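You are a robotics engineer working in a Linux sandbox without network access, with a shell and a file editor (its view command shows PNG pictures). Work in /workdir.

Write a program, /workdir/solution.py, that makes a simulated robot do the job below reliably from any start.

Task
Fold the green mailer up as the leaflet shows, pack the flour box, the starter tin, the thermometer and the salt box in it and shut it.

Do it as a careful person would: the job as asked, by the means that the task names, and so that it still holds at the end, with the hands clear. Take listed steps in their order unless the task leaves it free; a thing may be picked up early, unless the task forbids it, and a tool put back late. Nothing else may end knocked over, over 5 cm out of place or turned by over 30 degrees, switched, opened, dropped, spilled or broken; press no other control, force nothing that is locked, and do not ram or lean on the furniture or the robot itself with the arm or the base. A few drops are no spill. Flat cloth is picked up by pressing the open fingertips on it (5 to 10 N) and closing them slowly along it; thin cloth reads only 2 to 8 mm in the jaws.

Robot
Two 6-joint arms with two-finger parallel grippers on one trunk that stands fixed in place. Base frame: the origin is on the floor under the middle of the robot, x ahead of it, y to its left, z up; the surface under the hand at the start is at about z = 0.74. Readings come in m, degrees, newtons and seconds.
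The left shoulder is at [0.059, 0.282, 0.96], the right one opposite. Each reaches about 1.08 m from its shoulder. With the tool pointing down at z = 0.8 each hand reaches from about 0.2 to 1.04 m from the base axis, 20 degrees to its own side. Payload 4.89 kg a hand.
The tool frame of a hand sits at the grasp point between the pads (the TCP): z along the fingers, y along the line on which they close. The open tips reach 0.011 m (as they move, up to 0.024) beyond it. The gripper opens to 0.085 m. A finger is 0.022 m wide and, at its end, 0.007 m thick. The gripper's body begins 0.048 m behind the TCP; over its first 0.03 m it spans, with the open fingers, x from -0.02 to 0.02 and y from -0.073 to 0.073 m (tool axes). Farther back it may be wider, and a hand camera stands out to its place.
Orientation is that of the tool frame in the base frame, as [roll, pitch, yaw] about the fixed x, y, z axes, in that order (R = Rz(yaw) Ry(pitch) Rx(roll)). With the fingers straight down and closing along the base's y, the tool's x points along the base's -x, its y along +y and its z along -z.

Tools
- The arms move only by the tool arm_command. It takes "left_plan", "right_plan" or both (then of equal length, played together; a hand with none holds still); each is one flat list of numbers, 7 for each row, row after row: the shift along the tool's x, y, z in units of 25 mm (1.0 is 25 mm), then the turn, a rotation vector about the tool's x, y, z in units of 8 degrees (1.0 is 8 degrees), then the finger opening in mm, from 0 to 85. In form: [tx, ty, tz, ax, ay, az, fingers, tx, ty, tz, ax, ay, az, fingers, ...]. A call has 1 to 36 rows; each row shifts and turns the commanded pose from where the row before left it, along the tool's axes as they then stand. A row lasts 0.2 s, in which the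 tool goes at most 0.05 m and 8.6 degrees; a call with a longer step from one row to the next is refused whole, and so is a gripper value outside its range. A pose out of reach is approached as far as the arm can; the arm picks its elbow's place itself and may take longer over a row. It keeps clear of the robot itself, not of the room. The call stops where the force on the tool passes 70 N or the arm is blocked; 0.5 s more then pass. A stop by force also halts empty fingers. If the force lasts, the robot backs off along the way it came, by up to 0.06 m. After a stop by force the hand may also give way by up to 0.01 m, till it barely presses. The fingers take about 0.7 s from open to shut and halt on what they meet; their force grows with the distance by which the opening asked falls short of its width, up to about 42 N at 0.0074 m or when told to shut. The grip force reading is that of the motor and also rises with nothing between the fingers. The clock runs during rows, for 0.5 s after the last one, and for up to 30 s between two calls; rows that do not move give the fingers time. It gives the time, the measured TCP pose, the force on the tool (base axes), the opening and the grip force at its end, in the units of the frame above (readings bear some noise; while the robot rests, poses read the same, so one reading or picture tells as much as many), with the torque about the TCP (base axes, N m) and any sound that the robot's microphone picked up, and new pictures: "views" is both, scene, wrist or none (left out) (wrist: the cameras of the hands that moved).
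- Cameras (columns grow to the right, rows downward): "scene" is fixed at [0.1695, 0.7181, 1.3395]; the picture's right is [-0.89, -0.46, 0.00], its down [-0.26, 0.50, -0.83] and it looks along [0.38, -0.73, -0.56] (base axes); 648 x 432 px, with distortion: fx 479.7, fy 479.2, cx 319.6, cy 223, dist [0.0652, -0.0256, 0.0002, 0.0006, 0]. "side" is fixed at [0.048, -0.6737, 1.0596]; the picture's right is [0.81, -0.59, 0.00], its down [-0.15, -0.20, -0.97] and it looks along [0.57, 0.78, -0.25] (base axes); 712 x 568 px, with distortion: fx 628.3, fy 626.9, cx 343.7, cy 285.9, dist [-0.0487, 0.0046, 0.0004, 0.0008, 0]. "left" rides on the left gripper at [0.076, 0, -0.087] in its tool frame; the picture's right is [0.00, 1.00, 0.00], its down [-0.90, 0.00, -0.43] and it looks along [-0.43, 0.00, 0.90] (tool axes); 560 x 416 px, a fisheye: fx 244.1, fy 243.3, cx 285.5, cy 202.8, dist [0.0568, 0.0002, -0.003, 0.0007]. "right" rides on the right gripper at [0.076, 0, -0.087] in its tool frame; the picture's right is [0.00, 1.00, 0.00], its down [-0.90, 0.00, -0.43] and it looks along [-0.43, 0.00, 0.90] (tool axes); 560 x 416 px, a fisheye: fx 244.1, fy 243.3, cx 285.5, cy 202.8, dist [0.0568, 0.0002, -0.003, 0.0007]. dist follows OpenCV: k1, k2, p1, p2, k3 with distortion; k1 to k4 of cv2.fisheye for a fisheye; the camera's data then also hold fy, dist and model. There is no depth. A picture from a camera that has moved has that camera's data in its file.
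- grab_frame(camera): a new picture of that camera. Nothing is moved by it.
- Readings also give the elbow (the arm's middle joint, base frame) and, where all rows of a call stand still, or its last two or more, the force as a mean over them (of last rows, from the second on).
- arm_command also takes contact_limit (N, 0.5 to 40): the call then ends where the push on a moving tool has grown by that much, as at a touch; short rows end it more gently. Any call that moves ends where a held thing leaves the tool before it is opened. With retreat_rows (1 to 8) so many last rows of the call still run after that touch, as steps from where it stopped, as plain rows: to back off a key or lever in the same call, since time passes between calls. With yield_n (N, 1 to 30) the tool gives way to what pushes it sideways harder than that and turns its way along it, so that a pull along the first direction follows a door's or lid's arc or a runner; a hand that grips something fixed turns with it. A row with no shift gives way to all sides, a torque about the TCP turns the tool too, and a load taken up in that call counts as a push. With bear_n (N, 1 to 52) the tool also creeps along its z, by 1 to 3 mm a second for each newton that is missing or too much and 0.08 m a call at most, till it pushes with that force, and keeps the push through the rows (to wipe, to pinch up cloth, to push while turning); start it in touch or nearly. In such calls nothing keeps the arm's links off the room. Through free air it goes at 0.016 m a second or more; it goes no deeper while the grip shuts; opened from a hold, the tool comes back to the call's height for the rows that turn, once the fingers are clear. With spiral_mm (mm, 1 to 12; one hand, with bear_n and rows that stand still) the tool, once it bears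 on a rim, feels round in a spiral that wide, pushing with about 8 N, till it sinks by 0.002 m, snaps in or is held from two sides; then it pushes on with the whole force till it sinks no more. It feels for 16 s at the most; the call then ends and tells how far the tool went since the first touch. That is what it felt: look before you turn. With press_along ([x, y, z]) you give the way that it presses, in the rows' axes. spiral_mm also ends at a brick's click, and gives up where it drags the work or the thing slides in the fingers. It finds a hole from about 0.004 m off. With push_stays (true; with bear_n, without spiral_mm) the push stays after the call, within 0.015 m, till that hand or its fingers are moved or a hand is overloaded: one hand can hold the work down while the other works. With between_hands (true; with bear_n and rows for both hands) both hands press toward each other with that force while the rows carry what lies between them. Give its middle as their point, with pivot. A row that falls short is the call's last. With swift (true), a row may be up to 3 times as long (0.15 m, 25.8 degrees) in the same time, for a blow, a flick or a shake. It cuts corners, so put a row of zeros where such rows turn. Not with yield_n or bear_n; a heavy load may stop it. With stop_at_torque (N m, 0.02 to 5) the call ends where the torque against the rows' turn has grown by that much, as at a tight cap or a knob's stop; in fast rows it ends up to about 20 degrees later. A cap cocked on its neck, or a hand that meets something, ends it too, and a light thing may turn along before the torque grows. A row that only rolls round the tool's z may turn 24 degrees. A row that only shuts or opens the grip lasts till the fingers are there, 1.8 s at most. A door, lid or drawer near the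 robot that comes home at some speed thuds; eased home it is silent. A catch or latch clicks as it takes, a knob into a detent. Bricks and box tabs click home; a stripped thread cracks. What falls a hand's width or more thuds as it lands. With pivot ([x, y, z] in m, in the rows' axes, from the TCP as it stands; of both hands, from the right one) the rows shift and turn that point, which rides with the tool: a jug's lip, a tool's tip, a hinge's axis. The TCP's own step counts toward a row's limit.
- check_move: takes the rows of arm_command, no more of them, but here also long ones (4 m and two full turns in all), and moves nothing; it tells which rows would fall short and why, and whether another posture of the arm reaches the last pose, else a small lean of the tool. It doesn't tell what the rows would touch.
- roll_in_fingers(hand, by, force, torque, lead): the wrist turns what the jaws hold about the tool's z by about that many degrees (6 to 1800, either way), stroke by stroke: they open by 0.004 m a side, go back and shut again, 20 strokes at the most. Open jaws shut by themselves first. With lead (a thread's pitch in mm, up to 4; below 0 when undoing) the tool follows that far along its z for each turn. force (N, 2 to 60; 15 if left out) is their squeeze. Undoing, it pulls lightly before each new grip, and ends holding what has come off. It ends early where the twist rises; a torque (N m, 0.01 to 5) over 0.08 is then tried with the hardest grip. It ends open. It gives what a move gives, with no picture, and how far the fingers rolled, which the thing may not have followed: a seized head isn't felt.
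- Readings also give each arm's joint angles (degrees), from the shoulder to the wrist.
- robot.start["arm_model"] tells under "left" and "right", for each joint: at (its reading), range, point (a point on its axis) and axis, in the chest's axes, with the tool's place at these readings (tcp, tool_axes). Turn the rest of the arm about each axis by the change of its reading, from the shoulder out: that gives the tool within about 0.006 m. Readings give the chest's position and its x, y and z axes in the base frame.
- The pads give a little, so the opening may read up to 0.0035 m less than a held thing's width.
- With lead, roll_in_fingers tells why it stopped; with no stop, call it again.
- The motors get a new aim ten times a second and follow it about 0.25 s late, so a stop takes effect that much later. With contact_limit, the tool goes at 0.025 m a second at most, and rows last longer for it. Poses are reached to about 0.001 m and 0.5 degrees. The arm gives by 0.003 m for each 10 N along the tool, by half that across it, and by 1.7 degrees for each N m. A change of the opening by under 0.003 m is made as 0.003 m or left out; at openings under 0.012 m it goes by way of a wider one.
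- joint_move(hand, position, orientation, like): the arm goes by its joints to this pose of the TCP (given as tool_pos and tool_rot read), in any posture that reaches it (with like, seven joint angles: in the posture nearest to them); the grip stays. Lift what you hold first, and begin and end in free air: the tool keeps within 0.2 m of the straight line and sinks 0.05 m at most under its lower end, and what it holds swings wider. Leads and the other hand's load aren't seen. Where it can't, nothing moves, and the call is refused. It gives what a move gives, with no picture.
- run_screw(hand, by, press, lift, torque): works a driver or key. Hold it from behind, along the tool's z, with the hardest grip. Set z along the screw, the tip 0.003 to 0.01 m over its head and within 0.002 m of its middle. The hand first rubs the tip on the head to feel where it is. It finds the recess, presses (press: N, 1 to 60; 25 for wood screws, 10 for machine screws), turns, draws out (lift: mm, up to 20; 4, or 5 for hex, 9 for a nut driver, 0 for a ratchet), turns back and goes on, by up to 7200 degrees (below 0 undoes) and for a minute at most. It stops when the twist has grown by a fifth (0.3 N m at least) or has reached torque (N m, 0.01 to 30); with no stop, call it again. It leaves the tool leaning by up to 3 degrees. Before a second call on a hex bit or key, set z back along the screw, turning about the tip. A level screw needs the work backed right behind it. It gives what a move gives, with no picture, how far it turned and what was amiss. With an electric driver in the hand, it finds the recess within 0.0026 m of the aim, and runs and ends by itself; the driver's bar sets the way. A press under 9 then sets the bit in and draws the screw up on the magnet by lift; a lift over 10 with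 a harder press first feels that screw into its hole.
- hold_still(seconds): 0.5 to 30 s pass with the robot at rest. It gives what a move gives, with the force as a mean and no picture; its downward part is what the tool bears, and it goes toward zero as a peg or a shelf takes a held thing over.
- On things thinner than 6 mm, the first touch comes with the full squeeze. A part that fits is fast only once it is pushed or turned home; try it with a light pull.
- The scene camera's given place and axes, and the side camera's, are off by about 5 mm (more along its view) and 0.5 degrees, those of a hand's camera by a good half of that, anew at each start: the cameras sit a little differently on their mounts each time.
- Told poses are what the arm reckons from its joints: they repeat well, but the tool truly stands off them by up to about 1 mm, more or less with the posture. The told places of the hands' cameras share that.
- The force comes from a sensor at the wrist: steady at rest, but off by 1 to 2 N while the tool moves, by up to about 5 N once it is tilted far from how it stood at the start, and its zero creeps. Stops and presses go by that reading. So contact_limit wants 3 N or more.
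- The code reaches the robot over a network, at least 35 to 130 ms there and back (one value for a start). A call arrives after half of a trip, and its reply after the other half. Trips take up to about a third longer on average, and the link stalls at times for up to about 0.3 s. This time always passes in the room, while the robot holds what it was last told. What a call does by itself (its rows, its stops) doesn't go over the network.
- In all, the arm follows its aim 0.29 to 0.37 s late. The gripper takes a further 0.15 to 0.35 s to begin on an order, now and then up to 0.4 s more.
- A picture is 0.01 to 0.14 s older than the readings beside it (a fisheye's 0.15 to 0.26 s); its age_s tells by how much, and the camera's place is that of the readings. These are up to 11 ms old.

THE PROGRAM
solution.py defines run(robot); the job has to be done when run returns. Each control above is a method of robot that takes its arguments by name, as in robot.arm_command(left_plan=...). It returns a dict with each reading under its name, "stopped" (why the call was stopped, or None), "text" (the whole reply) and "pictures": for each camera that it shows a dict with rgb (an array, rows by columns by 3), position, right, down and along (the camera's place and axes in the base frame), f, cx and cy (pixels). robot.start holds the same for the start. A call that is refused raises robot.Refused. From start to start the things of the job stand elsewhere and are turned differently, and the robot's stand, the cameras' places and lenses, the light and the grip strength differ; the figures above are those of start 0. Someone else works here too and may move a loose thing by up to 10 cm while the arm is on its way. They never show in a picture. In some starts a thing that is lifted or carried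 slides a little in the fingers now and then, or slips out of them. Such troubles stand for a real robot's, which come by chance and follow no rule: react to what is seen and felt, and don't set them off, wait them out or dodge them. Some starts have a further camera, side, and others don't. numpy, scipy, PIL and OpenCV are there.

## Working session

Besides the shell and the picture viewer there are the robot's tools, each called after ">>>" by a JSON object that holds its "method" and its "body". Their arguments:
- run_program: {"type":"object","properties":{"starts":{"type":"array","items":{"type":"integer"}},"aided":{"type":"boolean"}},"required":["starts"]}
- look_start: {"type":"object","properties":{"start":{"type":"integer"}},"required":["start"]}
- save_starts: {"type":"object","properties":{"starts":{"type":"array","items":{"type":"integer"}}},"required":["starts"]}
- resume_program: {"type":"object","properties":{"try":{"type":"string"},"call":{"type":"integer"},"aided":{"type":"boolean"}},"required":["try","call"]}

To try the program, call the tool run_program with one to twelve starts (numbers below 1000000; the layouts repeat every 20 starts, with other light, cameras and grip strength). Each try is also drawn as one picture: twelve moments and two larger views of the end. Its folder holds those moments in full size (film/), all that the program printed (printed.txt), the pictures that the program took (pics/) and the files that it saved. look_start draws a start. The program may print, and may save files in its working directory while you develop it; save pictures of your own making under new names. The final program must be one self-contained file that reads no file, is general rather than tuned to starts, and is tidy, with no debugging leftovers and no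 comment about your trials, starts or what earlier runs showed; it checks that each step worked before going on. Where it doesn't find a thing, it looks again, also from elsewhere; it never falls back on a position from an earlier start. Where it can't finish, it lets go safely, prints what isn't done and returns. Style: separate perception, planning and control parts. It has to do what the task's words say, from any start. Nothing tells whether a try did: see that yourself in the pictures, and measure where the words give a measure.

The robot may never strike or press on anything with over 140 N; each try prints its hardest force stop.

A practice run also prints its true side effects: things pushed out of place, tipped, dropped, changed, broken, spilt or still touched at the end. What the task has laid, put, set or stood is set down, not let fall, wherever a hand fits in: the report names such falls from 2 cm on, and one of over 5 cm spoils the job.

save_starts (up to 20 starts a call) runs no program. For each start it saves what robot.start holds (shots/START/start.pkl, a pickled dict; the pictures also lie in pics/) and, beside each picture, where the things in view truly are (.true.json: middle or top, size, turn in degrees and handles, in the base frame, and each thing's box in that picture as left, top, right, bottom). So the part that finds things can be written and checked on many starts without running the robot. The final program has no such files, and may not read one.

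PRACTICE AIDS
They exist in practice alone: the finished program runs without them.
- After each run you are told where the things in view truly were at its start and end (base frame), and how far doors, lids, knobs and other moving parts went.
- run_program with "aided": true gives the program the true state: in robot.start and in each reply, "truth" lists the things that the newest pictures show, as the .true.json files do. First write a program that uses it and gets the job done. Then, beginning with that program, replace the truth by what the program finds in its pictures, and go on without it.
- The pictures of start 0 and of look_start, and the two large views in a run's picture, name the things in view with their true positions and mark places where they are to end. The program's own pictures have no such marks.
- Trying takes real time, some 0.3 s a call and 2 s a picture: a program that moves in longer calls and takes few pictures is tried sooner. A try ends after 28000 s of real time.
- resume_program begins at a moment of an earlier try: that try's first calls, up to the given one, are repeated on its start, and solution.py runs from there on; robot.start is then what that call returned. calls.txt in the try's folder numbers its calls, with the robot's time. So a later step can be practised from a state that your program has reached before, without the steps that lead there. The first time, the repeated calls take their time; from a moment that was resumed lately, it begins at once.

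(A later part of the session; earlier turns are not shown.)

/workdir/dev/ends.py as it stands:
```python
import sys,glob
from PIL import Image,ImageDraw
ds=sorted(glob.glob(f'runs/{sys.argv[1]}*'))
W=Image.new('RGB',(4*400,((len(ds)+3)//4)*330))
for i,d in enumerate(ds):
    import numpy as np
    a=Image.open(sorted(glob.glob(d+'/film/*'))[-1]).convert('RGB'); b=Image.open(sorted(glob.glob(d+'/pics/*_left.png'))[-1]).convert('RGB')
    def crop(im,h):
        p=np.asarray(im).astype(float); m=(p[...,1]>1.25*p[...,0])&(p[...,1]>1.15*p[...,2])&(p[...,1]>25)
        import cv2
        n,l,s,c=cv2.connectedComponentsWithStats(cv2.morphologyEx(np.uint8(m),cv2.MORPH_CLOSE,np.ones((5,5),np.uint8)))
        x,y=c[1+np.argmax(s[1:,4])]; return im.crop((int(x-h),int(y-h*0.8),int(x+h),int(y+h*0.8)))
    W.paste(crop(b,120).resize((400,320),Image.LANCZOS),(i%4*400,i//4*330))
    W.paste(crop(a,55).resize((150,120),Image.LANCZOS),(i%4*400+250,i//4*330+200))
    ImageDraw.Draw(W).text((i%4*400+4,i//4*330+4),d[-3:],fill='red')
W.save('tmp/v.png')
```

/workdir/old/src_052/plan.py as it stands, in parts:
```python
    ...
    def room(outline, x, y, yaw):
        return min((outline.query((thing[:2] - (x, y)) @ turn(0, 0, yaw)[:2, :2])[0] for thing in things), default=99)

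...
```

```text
truly, at the end (base frame, m): green mailer middle [0.594, 0.038, 0.741], turned -91.0 degrees; flour box middle [0.595, 0.074, 0.751], turned 179.0 degrees; green mailer inside top [0.598, 0.038, 0.743], turned -91.0 degrees; starter tin middle [0.595, 0.078, 0.769], turned 172.0 degrees; thermometer middle [0.595, 0.007, 0.751], turned 89.0 degrees; salt box middle [0.594, 0.006, 0.768], turned -1.0 degrees; green mailer right wall top middle [0.593, -0.052, 0.799], turned to 93.0 degrees (shut 90.0, open 0.0); green mailer left wall top middle [0.594, 0.128, 0.799], turned to 93.6 degrees (shut 90.0, open 0.0); green mailer right outer wall middle [0.593, -0.055, 0.771], turned to 89.5 degrees (shut 90.0, open 0.0); green mailer right back ear middle [0.623, -0.052, 0.769], turned to 89.5 degrees (shut 90.0, open 0.0); green mailer right lid wing middle [0.594, -0.042, 0.777], turned to 96.3 degrees (shut 90.0, open 0.0); green mailer left outer wall middle [0.595, 0.132, 0.771], turned to 89.5 degrees (shut 90.0, open 0.0); green mailer left back ear middle [0.625, 0.128, 0.769], turned to 89.5 degrees (shut 90.0, open 0.0); green mailer right inner wall middle [0.593, -0.048, 0.771], turned to 86.3 degrees (shut 90.0, open 0.0); green mailer left lid wing middle [0.596, 0.118, 0.777], turned to 96.3 degrees (shut 90.0, open 0.0); green mailer left inner wall middle [0.594, 0.124, 0.771], turned to 85.7 degrees (shut 90.0, open 0.0)
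truly, parts that move: green mailer right inner wall turns from 90 (shut) to 0 (open) degrees: 0 at the start, 0 to 109.3 on the way, 86.3 at the end; green mailer right wall top turns from 90 (shut) to 0 (open) degrees: 0 at the start, 0 to 99 on the way, 93 at the end; green mailer right back ear turns from 90 (shut) to 0 (open) degrees: 0 at the start, -76.1 to 152.5 on the way, 89.5 at the end; green mailer right outer wall turns from 90 (shut) to 0 (open) degrees: -0 at the start, -0 to 90.3 on the way, 89.5 at the end; green mailer left front ear turns from 90 (shut) to 0 (open) degrees: -0 at the start, -68.1 to 144.7 on the way, 89.5 at the end; green mailer right lid wing turns from 90 (shut) to 0 (open) degrees: 0 at the start, 0 to 161 on the way, 96.3 at the end; green mailer right front ear turns from 90 (shut) to 0 (open) degrees: -0 at the start, -68.1 to 150.8 on the way, 89.5 at the end; green mailer left inner wall turns from 90 (shut) to 0 (open) degrees: 0 at the start, 0 to 109.3 on the way, 85.7 at the end
Setback while trying to pack the starter tin: the starter tin is not in the jaws.
The mailer is folded, packed and shut.

start 636: the program ran to its end; ended at 843 s after 398 calls; force stops 0; side effects: none; picture: runs/086_start636/film.png
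truly, at the start (base frame, m): green mailer middle [0.692, -0.006, 0.741], turned -120.0 degrees; flour box middle [0.653, 0.217, 0.748], turned -10.0 degrees; green mailer inside top [0.696, -0.008, 0.743], turned -120.0 degrees; starter tin middle [0.569, 0.33, 0.749], turned 137.0 degrees; thermometer middle [0.606, -0.296, 0.748], turned 50.0 degrees; salt box middle [0.783, -0.336, 0.748], turned -45.0 degrees; green mailer left front ear middle [0.68, 0.133, 0.741], turned to -0.0 degrees (shut 90.0, open 0.0); green mailer left inner wall middle [0.787, 0.154, 0.741], turned to 0.0 degrees (shut 90.0, open 0.0); green mailer right inner wall middle [0.597, -0.167, 0.741], turned to 0.0 degrees (shut 90.0, open 0.0); green mailer left wall top middle [0.771, 0.127, 0.741], turned to 0.0 degrees (shut 90.0, open 0.0); letter s block middle [0.587, -0.52, 0.753], turned -82.0 degrees; post cap middle [0.567, 0.404, 0.746], turned -90.0 degrees; letter h block middle [0.652, -0.525, 0.753], turned -87.0 degrees; green mailer left outer wall middle [0.754, 0.099, 0.741], turned to -0.0 degrees (shut 90.0, open 0.0); green mailer right wall top middle [0.614, -0.14, 0.741], turned to 0.0 degrees (shut 90.0, open 0.0); letter o block middle [0.722, -0.515, 0.753], turned -170.0 degrees
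truly, at the end (base frame, m): green mailer middle [0.609, -0.005, 0.741], turned -90.0 degrees; flour box middle [0.611, 0.029, 0.751], turned 1.0 degrees; green mailer inside top [0.613, -0.005, 0.743], turned -90.0 degrees; starter tin middle [0.609, 0.033, 0.769], turned 147.0 degrees; thermometer middle [0.609, -0.037, 0.751], turned 91.0 degrees; salt box middle [0.608, -0.038, 0.768], turned 1.0 degrees; green mailer right wall top middle [0.609, -0.095, 0.799], turned to 92.9 degrees (shut 90.0, open 0.0); green mailer left wall top middle [0.608, 0.085, 0.799], turned to 93.3 degrees (shut 90.0, open 0.0); green mailer right outer wall middle [0.609, -0.099, 0.771], turned to 89.5 degrees (shut 90.0, open 0.0); green mailer left outer wall middle [0.608, 0.088, 0.771], turned to 89.5 degrees (shut 90.0, open 0.0); green mailer right back ear middle [0.64, -0.095, 0.769], turned to 89.5 degrees (shut 90.0, open 0.0); green mailer right lid wing middle [0.611, -0.085, 0.777], turned to 95.5 degrees (shut 90.0, open 0.0); green mailer left back ear middle [0.638, 0.085, 0.769], turned to 89.5 degrees (shut 90.0, open 0.0); green mailer left lid wing middle [0.61, 0.074, 0.777], turned to 97.0 degrees (shut 90.0, open 0.0); green mailer right inner wall middle [0.609, -0.091, 0.771], turned to 86.4 degrees (shut 90.0, open 0.0); green mailer left inner wall middle [0.608, 0.081, 0.771], turned to 86.0 degrees (shut 90.0, open 0.0)
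truly, parts that move: green mailer left front ear turns from 90 (shut) to 0 (open) degrees: -0 at the start, -68.1 to 146 on the way, 89.5 at the end; green mailer left inner wall turns from 90 (shut) to 0 (open) degrees: 0 at the start, 0 to 108.7 on the way, 86 at the end; green mailer right inner wall turns from 90 (shut) to 0 (open) degrees: 0 at the start, 0 to 109.1 on the way, 86.4 at the end; green mailer left wall top turns from 90 (shut) to 0 (open) degrees: 0 at the start, -0.9 to 98.4 on the way, 93.3 at the end; green mailer left outer wall turns from 90 (shut) to 0 (open) degrees: -0 at the start, -0.2 to 90.1 on the way, 89.5 at the end; green mailer right wall top turns from 90 (shut) to 0 (open) degrees: 0 at the start, 0 to 98.4 on the way, 92.9 at the end; green mailer right outer wall turns from 90 (shut) to 0 (open) degrees: -0 at the start, -0 to 89.9 on the way, 89.5 at the end; green mailer right back ear turns from 90 (shut) to 0 (open) degrees: 0 at the start, -74.3 to 147.3 on the way, 89.5 at the end
The mailer is folded, packed and shut.

start 637: the program ran to its end; ended at 832 s after 386 calls; force stops 0; side effects: none; picture: runs/086_start637/film.png
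truly, at the start (base frame, m): green mailer middle [0.584, -0.083, 0.741], turned -56.0 degrees; flour box middle [0.76, 0.235, 0.748], turned 91.0 degrees; green mailer inside top [0.588, -0.081, 0.743], turned -56.0 degrees; starter tin middle [0.545, 0.413, 0.749], turned -149.0 degrees; thermometer middle [0.519, -0.391, 0.748], turned 59.0 degrees; salt box middle [0.799, -0.16, 0.748], turned -126.0 degrees; green mailer right inner wall middle [0.689, -0.238, 0.741], turned to 0.0 degrees (shut 90.0, open 0.0); green mailer right wall top middle [0.671, -0.212, 0.741], turned to 0.0 degrees (shut 90.0, open 0.0); green mailer right front ear middle [0.58, -0.223, 0.741], turned to -0.0 degrees (shut 90.0, open 0.0); letter o block middle [0.622, -0.465, 0.753], turned -170.0 degrees; green mailer right outer wall middle [0.653, -0.185, 0.741], turned to -0.0 degrees (shut 90.0, open 0.0); green mailer left inner wall middle [0.48, 0.071, 0.741], turned to 0.0 degrees (shut 90.0, open 0.0); letter h block middle [0.552, -0.475, 0.753], turned -87.0 degrees; green mailer left wall top middle [0.498, 0.045, 0.741], turned to 0.0 degrees (shut 90.0, open 0.0); green mailer left back ear middle [0.588, 0.057, 0.741], turned to 0.0 degrees (shut 90.0, open 0.0); green mailer left lid wing middle [0.663, 0.095, 0.741], turned to 0.0 degrees (shut 90.0, open 0.0)
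truly, at the end (base frame, m): green mailer middle [0.607, -0.006, 0.741], turned -91.0 degrees; flour box middle [0.611, 0.03, 0.751], turned 178.0 degrees; green mailer inside top [0.611, -0.006, 0.743], turned -91.0 degrees; starter tin middle [0.609, 0.035, 0.769], turned -90.0 degrees; thermometer middle [0.607, -0.035, 0.751], turned 89.0 degrees; salt box middle [0.607, -0.036, 0.768], turned 178.0 degrees; green mailer right wall top middle [0.605, -0.096, 0.799], turned to 93.4 degrees (shut 90.0, open 0.0); green mailer left wall top middle [0.609, 0.085, 0.799], turned to 93.2 degrees (shut 90.0, open 0.0); green mailer right outer wall middle [0.605, -0.099, 0.771], turned to 89.5 degrees (shut 90.0, open 0.0); green mailer left outer wall middle [0.609, 0.088, 0.771], turned to 89.5 degrees (shut 90.0, open 0.0); green mailer right back ear middle [0.635, -0.096, 0.769], turned to 89.5 degrees (shut 90.0, open 0.0); green mailer right lid wing middle [0.607, -0.085, 0.777], turned to 96.1 degrees (shut 90.0, open 0.0); green mailer left back ear middle [0.639, 0.084, 0.769], turned to 89.5 degrees (shut 90.0, open 0.0); green mailer left lid wing middle [0.61, 0.074, 0.777], turned to 96.6 degrees (shut 90.0, open 0.0); green mailer right inner wall middle [0.605, -0.092, 0.771], turned to 85.9 degrees (shut 90.0, open 0.0); green mailer left inner wall middle [0.609, 0.081, 0.771], turned to 86.1 degrees (shut 90.0, open 0.0)
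truly, parts that move: green mailer right inner wall turns from 90 (shut) to 0 (open) degrees: 0 at the start, 0 to 108.9 on the way, 85.9 at the end; green mailer right wall top turns from 90 (shut) to 0 (open) degrees: 0 at the start, -0.9 to 98.9 on the way, 93.4 at the end; green mailer right front ear turns from 90 (shut) to 0 (open) degrees: -0 at the start, -68 to 149.7 on the way, 89.5 at the end; green mailer right outer wall turns from 90 (shut) to 0 (open) degrees: -0 at the start, -0 to 90 on the way, 89.5 at the end; green mailer left inner wall turns from 90 (shut) to 0 (open) degrees: 0 at the start, 0 to 109.2 on the way, 86.1 at the end; green mailer left wall top turns from 90 (shut) to 0 (open) degrees: 0 at the start, 0 to 98.1 on the way, 93.2 at the end; green mailer left back ear turns from 90 (shut) to 0 (open) degrees: 0 at the start, -73.5 to 148.5 on the way, 89.5 at the end; green mailer left lid wing turns from 90 (shut) to 0 (open) degrees: 0 at the start, 0 to 161.3 on the way, 96.6 at the end
The mailer is folded, packed and shut.

start 638: the program ran to its end; ended at 811 s after 385 calls; force stops 0; side effects: none; picture: runs/086_start638/film.png
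truly, at the start (base frame, m): green mailer middle [0.577, -0.027, 0.741], turned -48.0 degrees; flour box middle [0.762, 0.298, 0.748], turned -152.0 degrees; green mailer inside top [0.58, -0.024, 0.743], turned -48.0 degrees; starter tin middle [0.528, 0.289, 0.749], turned 89.0 degrees; thermometer middle [0.701, -0.29, 0.748], turned 23.0 degrees; salt box middle [0.502, -0.243, 0.748], turned 154.0 degrees; green mailer right inner wall middle [0.702, -0.166, 0.741], turned to 0.0 degrees (shut 90.0, open 0.0); post cap middle [0.517, 0.454, 0.746], turned -90.0 degrees; green mailer right wall top middle [0.681, -0.142, 0.741], turned to 0.0 degrees (shut 90.0, open 0.0); green mailer left lid wing middle [0.631, 0.16, 0.741], turned to 0.0 degrees (shut 90.0, open 0.0); green mailer right outer wall middle [0.659, -0.118, 0.741], turned to -0.0 degrees (shut 90.0, open 0.0); green mailer right front ear middle [0.592, -0.166, 0.741], turned to -0.0 degrees (shut 90.0, open 0.0); post cap middle [0.517, 0.506, 0.746], turned -90.0 degrees; green mailer left back ear middle [0.562, 0.112, 0.741], turned to 0.0 degrees (shut 90.0, open 0.0); green mailer right back ear middle [0.714, -0.057, 0.741], turned to 0.0 degrees (shut 90.0, open 0.0); top frame middle [0.642, 0.535, 0.744], turned -90.0 degrees
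truly, at the end (base frame, m): green mailer middle [0.6, -0.002, 0.741], turned -90.0 degrees; flour box middle [0.598, 0.036, 0.751], turned -179.0 degrees; green mailer inside top [0.604, -0.002, 0.743], turned -90.0 degrees; starter tin middle [0.598, 0.04, 0.769], turned 88.0 degrees; thermometer middle [0.6, -0.03, 0.751], turned 0.0 degrees; salt box middle [0.6, -0.031, 0.768], turned 180.0 degrees; green mailer left wall top middle [0.601, 0.088, 0.799], turned to 93.2 degrees (shut 90.0, open 0.0); green mailer right wall top middle [0.6, -0.092, 0.799], turned to 93.0 degrees (shut 90.0, open 0.0); green mailer left outer wall middle [0.601, 0.092, 0.771], turned to 89.5 degrees (shut 90.0, open 0.0); green mailer right outer wall middle [0.6, -0.096, 0.771], turned to 89.5 degrees (shut 90.0, open 0.0); green mailer left lid wing middle [0.602, 0.078, 0.777], turned to 94.5 degrees (shut 90.0, open 0.0); green mailer right back ear middle [0.63, -0.092, 0.769], turned to 89.5 degrees (shut 90.0, open 0.0); green mailer left back ear middle [0.631, 0.088, 0.769], turned to 89.5 degrees (shut 90.0, open 0.0); green mailer right lid wing middle [0.601, -0.082, 0.777], turned to 96.4 degrees (shut 90.0, open 0.0); green mailer left inner wall middle [0.601, 0.084, 0.771], turned to 86.1 degrees (shut 90.0, open 0.0); green mailer right inner wall middle [0.6, -0.088, 0.771], turned to 86.2 degrees (shut 90.0, open 0.0)
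truly, parts that move: green mailer right inner wall turns from 90 (shut) to 0 (open) degrees: 0 at the start, 0 to 110.2 on the way, 86.2 at the end; green mailer right wall top turns from 90 (shut) to 0 (open) degrees: 0 at the start, -0.9 to 99.4 on the way, 93 at the end; green mailer left lid wing turns from 90 (shut) to 0 (open) degrees: 0 at the start, 0 to 157.9 on the way, 94.5 at the end; green mailer right outer wall turns from 90 (shut) to 0 (open) degrees: -0 at the start, -0.1 to 90.4 on the way, 89.5 at the end; green mailer right front ear turns from 90 (shut) to 0 (open) degrees: -0 at the start, -71.7 to 149.7 on the way, 89.5 at the end; green mailer left back ear turns from 90 (shut) to 0 (open) degrees: 0 at the start, -74.3 to 146.7 on the way, 89.5 at the end; green mailer right back ear turns from 90 (shut) to 0 (open) degrees: 0 at the start, -74.3 to 151.8 on the way, 89.5 at the end; green mailer left inner wall turns from 90 (shut) to 0 (open) degrees: 0 at the start, 0 to 108.9 on the way, 86.1 at the end
The mailer is folded, packed and shut.

start 639: the program ran to its end; ended at 821 s after 398 calls; force stops 0; side effects: none; picture: runs/086_start639/film.png
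truly, at the start (base frame, m): green mailer middle [0.503, 0.104, 0.741], turned -102.0 degrees; flour box middle [0.435, 0.333, 0.748], turned 108.0 degrees; green mailer inside top [0.507, 0.103, 0.743], turned -102.0 degrees; starter tin middle [0.75, 0.279, 0.749], turned 108.0 degrees; thermometer middle [0.598, -0.178, 0.748], turned 80.0 degrees; salt box middle [0.52, -0.199, 0.748], turned -40.0 degrees; green mailer left inner wall middle [0.542, 0.287, 0.741], turned to 0.0 degrees (shut 90.0, open 0.0); green mailer left wall top middle [0.535, 0.256, 0.741], turned to 0.0 degrees (shut 90.0, open 0.0); green mailer left outer wall middle [0.529, 0.224, 0.741], turned to -0.0 degrees (shut 90.0, open 0.0); green mailer right back ear middle [0.56, -0.024, 0.741], turned to 0.0 degrees (shut 90.0, open 0.0); green mailer right inner wall middle [0.465, -0.078, 0.741], turned to 0.0 degrees (shut 90.0, open 0.0); green mailer right wall top middle [0.471, -0.047, 0.741], turned to 0.0 degrees (shut 90.0, open 0.0); green mailer left front ear middle [0.447, 0.232, 0.741], turned to -0.0 degrees (shut 90.0, open 0.0); green mailer right outer wall middle [0.478, -0.016, 0.741], turned to -0.0 degrees (shut 90.0, open 0.0); green mailer left back ear middle [0.607, 0.199, 0.741], turned to 0.0 degrees (shut 90.0, open 0.0); green mailer right lid wing middle [0.643, -0.031, 0.741], turned to 0.0 degrees (shut 90.0, open 0.0)
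truly, at the end (base frame, m): green mailer middle [0.597, 0.007, 0.741], turned -90.0 degrees; flour box middle [0.598, 0.04, 0.751], turned -180.0 degrees; green mailer inside top [0.601, 0.007, 0.743], turned -90.0 degrees; starter tin middle [0.597, 0.043, 0.769], turned 106.0 degrees; thermometer middle [0.596, -0.025, 0.751], turned 90.0 degrees; salt box middle [0.596, -0.026, 0.768], turned 0.0 degrees; green mailer left wall top middle [0.597, 0.097, 0.799], turned to 93.5 degrees (shut 90.0, open 0.0); green mailer right wall top middle [0.597, -0.083, 0.799], turned to 93.1 degrees (shut 90.0, open 0.0); green mailer left outer wall middle [0.597, 0.101, 0.771], turned to 89.5 degrees (shut 90.0, open 0.0); green mailer right outer wall middle [0.597, -0.086, 0.771], turned to 89.5 degrees (shut 90.0, open 0.0); green mailer left back ear middle [0.627, 0.097, 0.769], turned to 89.5 degrees (shut 90.0, open 0.0); green mailer left lid wing middle [0.599, 0.087, 0.777], turned to 95.8 degrees (shut 90.0, open 0.0); green mailer right back ear middle [0.627, -0.083, 0.769], turned to 89.5 degrees (shut 90.0, open 0.0); green mailer right lid wing middle [0.599, -0.072, 0.777], turned to 96.6 degrees (shut 90.0, open 0.0); green mailer left inner wall middle [0.597, 0.094, 0.771], turned to 85.8 degrees (shut 90.0, open 0.0); green mailer right inner wall middle [0.597, -0.079, 0.771], turned to 86.2 degrees (shut 90.0, open 0.0)
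truly, parts that move: green mailer left inner wall turns from 90 (shut) to 0 (open) degrees: 0 at the start, 0 to 108.7 on the way, 85.8 at the end; green mailer left wall top turns from 90 (shut) to 0 (open) degrees: 0 at the start, -0.9 to 99.3 on the way, 93.5 at the end; green mailer left outer wall turns from 90 (shut) to 0 (open) degrees: -0 at the start, -0 to 90.3 on the way, 89.5 at the end; green mailer right back ear turns from 90 (shut) to 0 (open) degrees: 0 at the start, -73.8 to 148.4 on the way, 89.5 at the end; green mailer right inner wall turns from 90 (shut) to 0 (open) degrees: 0 at the start, 0 to 109.2 on the way, 86.2 at the end; green mailer right wall top turns from 90 (shut) to 0 (open) degrees: 0 at the start, 0 to 98.2 on the way, 93.1 at the end; green mailer left front ear turns from 90 (shut) to 0 (open) degrees: -0 at the start, -69.5 to 148.1 on the way, 89.5 at the end; green mailer right outer wall turns from 90 (shut) to 0 (open) degrees: -0 at the start, -0 to 89.9 on the way, 89.5 at the end
The mailer is folded, packed and shut.
```

```bash
cd /workdir
python3 dev/ends.py 086 && cmp solution.py runs/086_start639/solution.py && echo same && grep -n "something is in the way" -B22 -A6 src/control.py | sed -n 1,90p
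```

```text
same
108-        self.hands, self.mailer = Hands(robot), Mailer(560, 0, 0)
109-        self.lead, self.views, self.things, self.pinching, self.taken_over_wall, self.done = 1, [], {}, set(), set(), set()
110-
111-    # ---- moving about
112-
113-    def move(self, paths, **options):
114-        return self.hands.move({side: [self.mailer.to_base(pose) for pose in path] for side, path in paths.items()}, **options)
115-
116-    def go(self, side, *poses, **options):
117-        return self.move({side: poses}, **options)
118-
119-    def aim(self, side):
120-        return self.mailer.from_base(self.hands.aim[side])
121-
122-    def force(self, side):
123-        return self.hands.force(side) @ self.mailer.axes
124-
125-    def approach(self, side, *poses):
126-        self.go(side, beside(side, poses[0]), *poses)
127-
128-    def lower(self, side, pose, limit=6):
129-        if self.go(side, pose, contact_limit=limit):
130:            raise Failed('something is in the way')
131-
132-    def withdraw(self, side):
133-        """Draws a hand that is still at work back along its fingers."""
134-        if self.hands.bearing == side:
135-            self.go(side, shifted(self.aim(side), z=12), step=4)
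136-            self.hands.bearing = None
```

View /workdir/tmp/v.png

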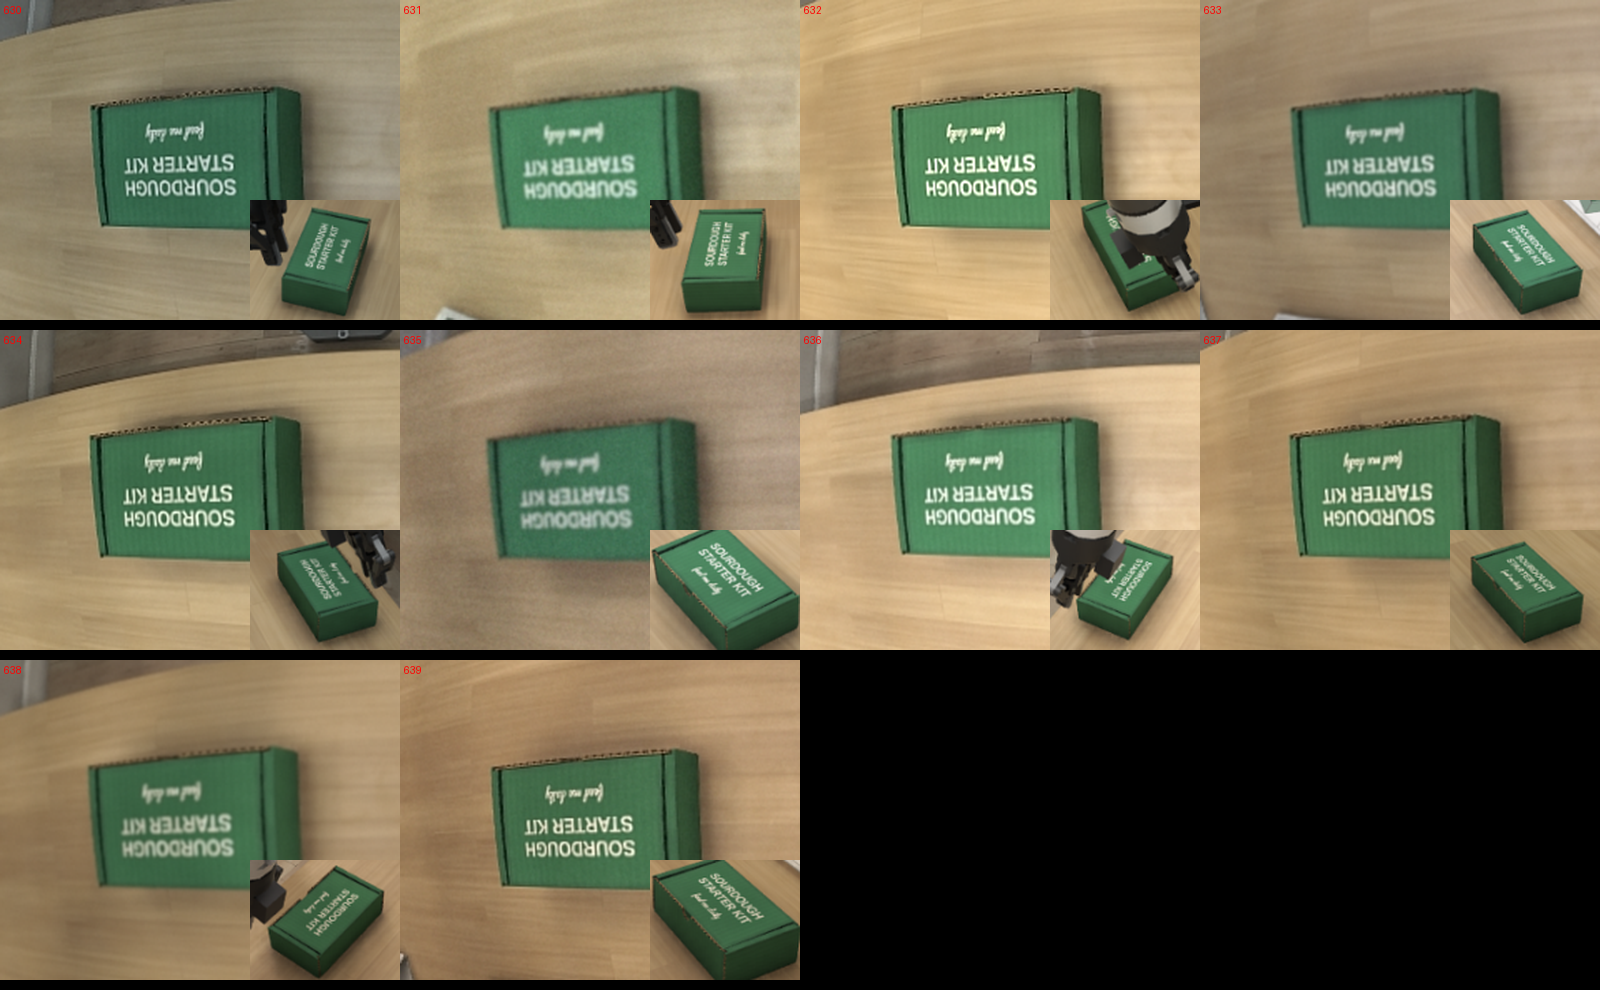

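```bash
cd /workdir && python3 -m py_compile solution.py && grep -n -E "open\(|\.load\(|imread|imwrite|\.save\(|pickle|truth|environ|sleep" solution.py; echo "--- prints"; grep -n "print(" solution.py; echo "--- words"; grep -n -i -E "\b(trial|start [0-9]|run [0-9]|debug|todo|tuned|earlier run|practice)\b" solution.py; echo "--- imports"; grep -n -E "^(import|from) " solution.py; (python3 -m pyflakes solution.py 2>/dev/null || true); sed -n 1,22p solution.py; tail -45 solution.py; echo; grep -h Setback runs/085_*/printed.txt runs/086_*/printed.txt | sort | uniq -c
```

```text
--- prints
1426:                print(f'Setback while trying to {goal}: {failure}.')
1482:            print(f'Stopped: {failure}. Not done: {", ".join(list(stages)[index:])}.')
1484:    print('The mailer is folded, packed and shut.')
--- words
--- imports
6:import copy
7:import re
8:from collections import namedtuple
9:from contextlib import suppress
11:import cv2
12:import numpy as np
13:from scipy.spatial import cKDTree
14:from scipy.spatial.transform import Rotation
"""Folds the green mailer, packs the four things in it and shuts it.

Lengths are in millimetres and angles in degrees. A pose is (TCP, rotation, opening). A side is 1 (left) or -1 (right).
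The mailer's frame has its origin on the table under the middle of the base, x toward the lid and z up.
"""
import copy
import re
from collections import namedtuple
from contextlib import suppress

import cv2
import numpy as np
from scipy.spatial import cKDTree
from scipy.spatial.transform import Rotation

HAND = {1: 'left', -1: 'right'}
UP = np.array([0.0, 0.0, 1.0])
TABLE = 740.0


# ---------------------------------------------------------------- geometry

        self.bend(['front'], 20, lambda: self.crease_front(next(pushes)), stands('front'))
        tipped = [{'base': base, 'back': angle} for angle in range(0, 70, 5) for base in (0, angle)]
        self.achieve('crease the back wall', lambda: self.mailer.angles['back'] >= 22 and self.mailer.angles['base'] < 5,
                     self.crease_back, tipped, stands('front'))
        self.bend(['back'], 84, lambda: self.raise_wall('back', self.lead, back_stroke), stands('back'))
        self.bend(['front'], 80, lambda: self.raise_wall('front', self.lead, front_stroke), stands('front'))
        self.achieve('slide the mailer into reach', lambda: 'slide' in self.done, self.slide_into_reach)
        for side in (self.lead, -self.lead):
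            ears = [f'{HAND[side]} {wall} ear' for wall in ('back', 'front')]
            self.bend(ears, 60, lambda: self.fold_ears(side), stands('back', 70), *([{ear: -38}, {ear: 80}] for ear in ears))
        self.bend(['back'], 86, self.right_back_wall, stands('back', 70))
        for side in (self.lead, -self.lead):
            outer, top, inner = (f'{HAND[side]} {name}' for name in ('outer', 'top', 'inner'))
            curls = [{outer: a, top: b, inner: c} for a in range(0, 71, 10) for b, c in ((0, 0), (40, 10), (40, 60))]
            self.achieve(f'latch the {HAND[side]} side wall', lambda: self.mailer.angles[inner] == 90,
                         lambda: self.roll_side_wall(side), curls)
        self.mailer.angles['back'] = 90

    def fill(self):
        for item in ITEMS:
            self.achieve(f'pack the {item.name}', lambda: item.name in self.done, lambda: self.pack(item))
        self.achieve('slide the mailer back into reach', lambda: handier_place(self.mailer, []) is None,
                     lambda: self.slide(-self.lead, high_grip(-self.lead, 26)))

    def close(self):
        for side in (self.lead, -self.lead):
            wing = f'{HAND[side]} wing'
            self.bend([wing], 80, lambda: self.fold_wing(side), [{wing: angle} for angle in range(0, 71, 10)])
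        ajar = [{'lid': lid, 'tuck': tuck} for lid in range(0, 57, 8) for tuck in (0, 30, 60)]
        ajar += [{'lid': lid, 'tuck': 175 - lid} for lid in (64, 72, 80)]
        self.bend(['tuck'], 40, self.crease_lid, ajar)
        self.bend(['lid'], 61, self.tuck_in, ajar)
        self.bend(['lid'], 84, lambda: self.press_lid_home() if self.mailer.angles['lid'] >= 61 else self.tuck_in(), ajar)


def run(robot):
    job = Job(robot)
    stages = {'find the mailer': job.find_mailer, 'fold it up': job.build, 'pack it': job.fill, 'shut it': job.close}
    for index, stage in enumerate(stages.values()):
        try:
            stage()
        except Failed as failure:
            print(f'Stopped: {failure}. Not done: {", ".join(list(stages)[index:])}.')
            return job.give_up()
    print('The mailer is folded, packed and shut.')

      3 Setback while trying to pack the salt box: the salt box stands too close to the mailer.
      2 Setback while trying to pack the salt box: the thing left the fingers.
      1 Setback while trying to pack the starter tin: something is in the way.
      1 Setback while trying to pack the starter tin: the starter tin is not in the jaws.
      1 Setback while trying to pack the starter tin: the thing left the fingers.
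      1 Setback while trying to pack the thermometer: the thermometer is not in the jaws.
      1 Setback while trying to pack the thermometer: the thing left the fingers.
      1 Setback while trying to slide the mailer into reach: the mailer has been moved.
```

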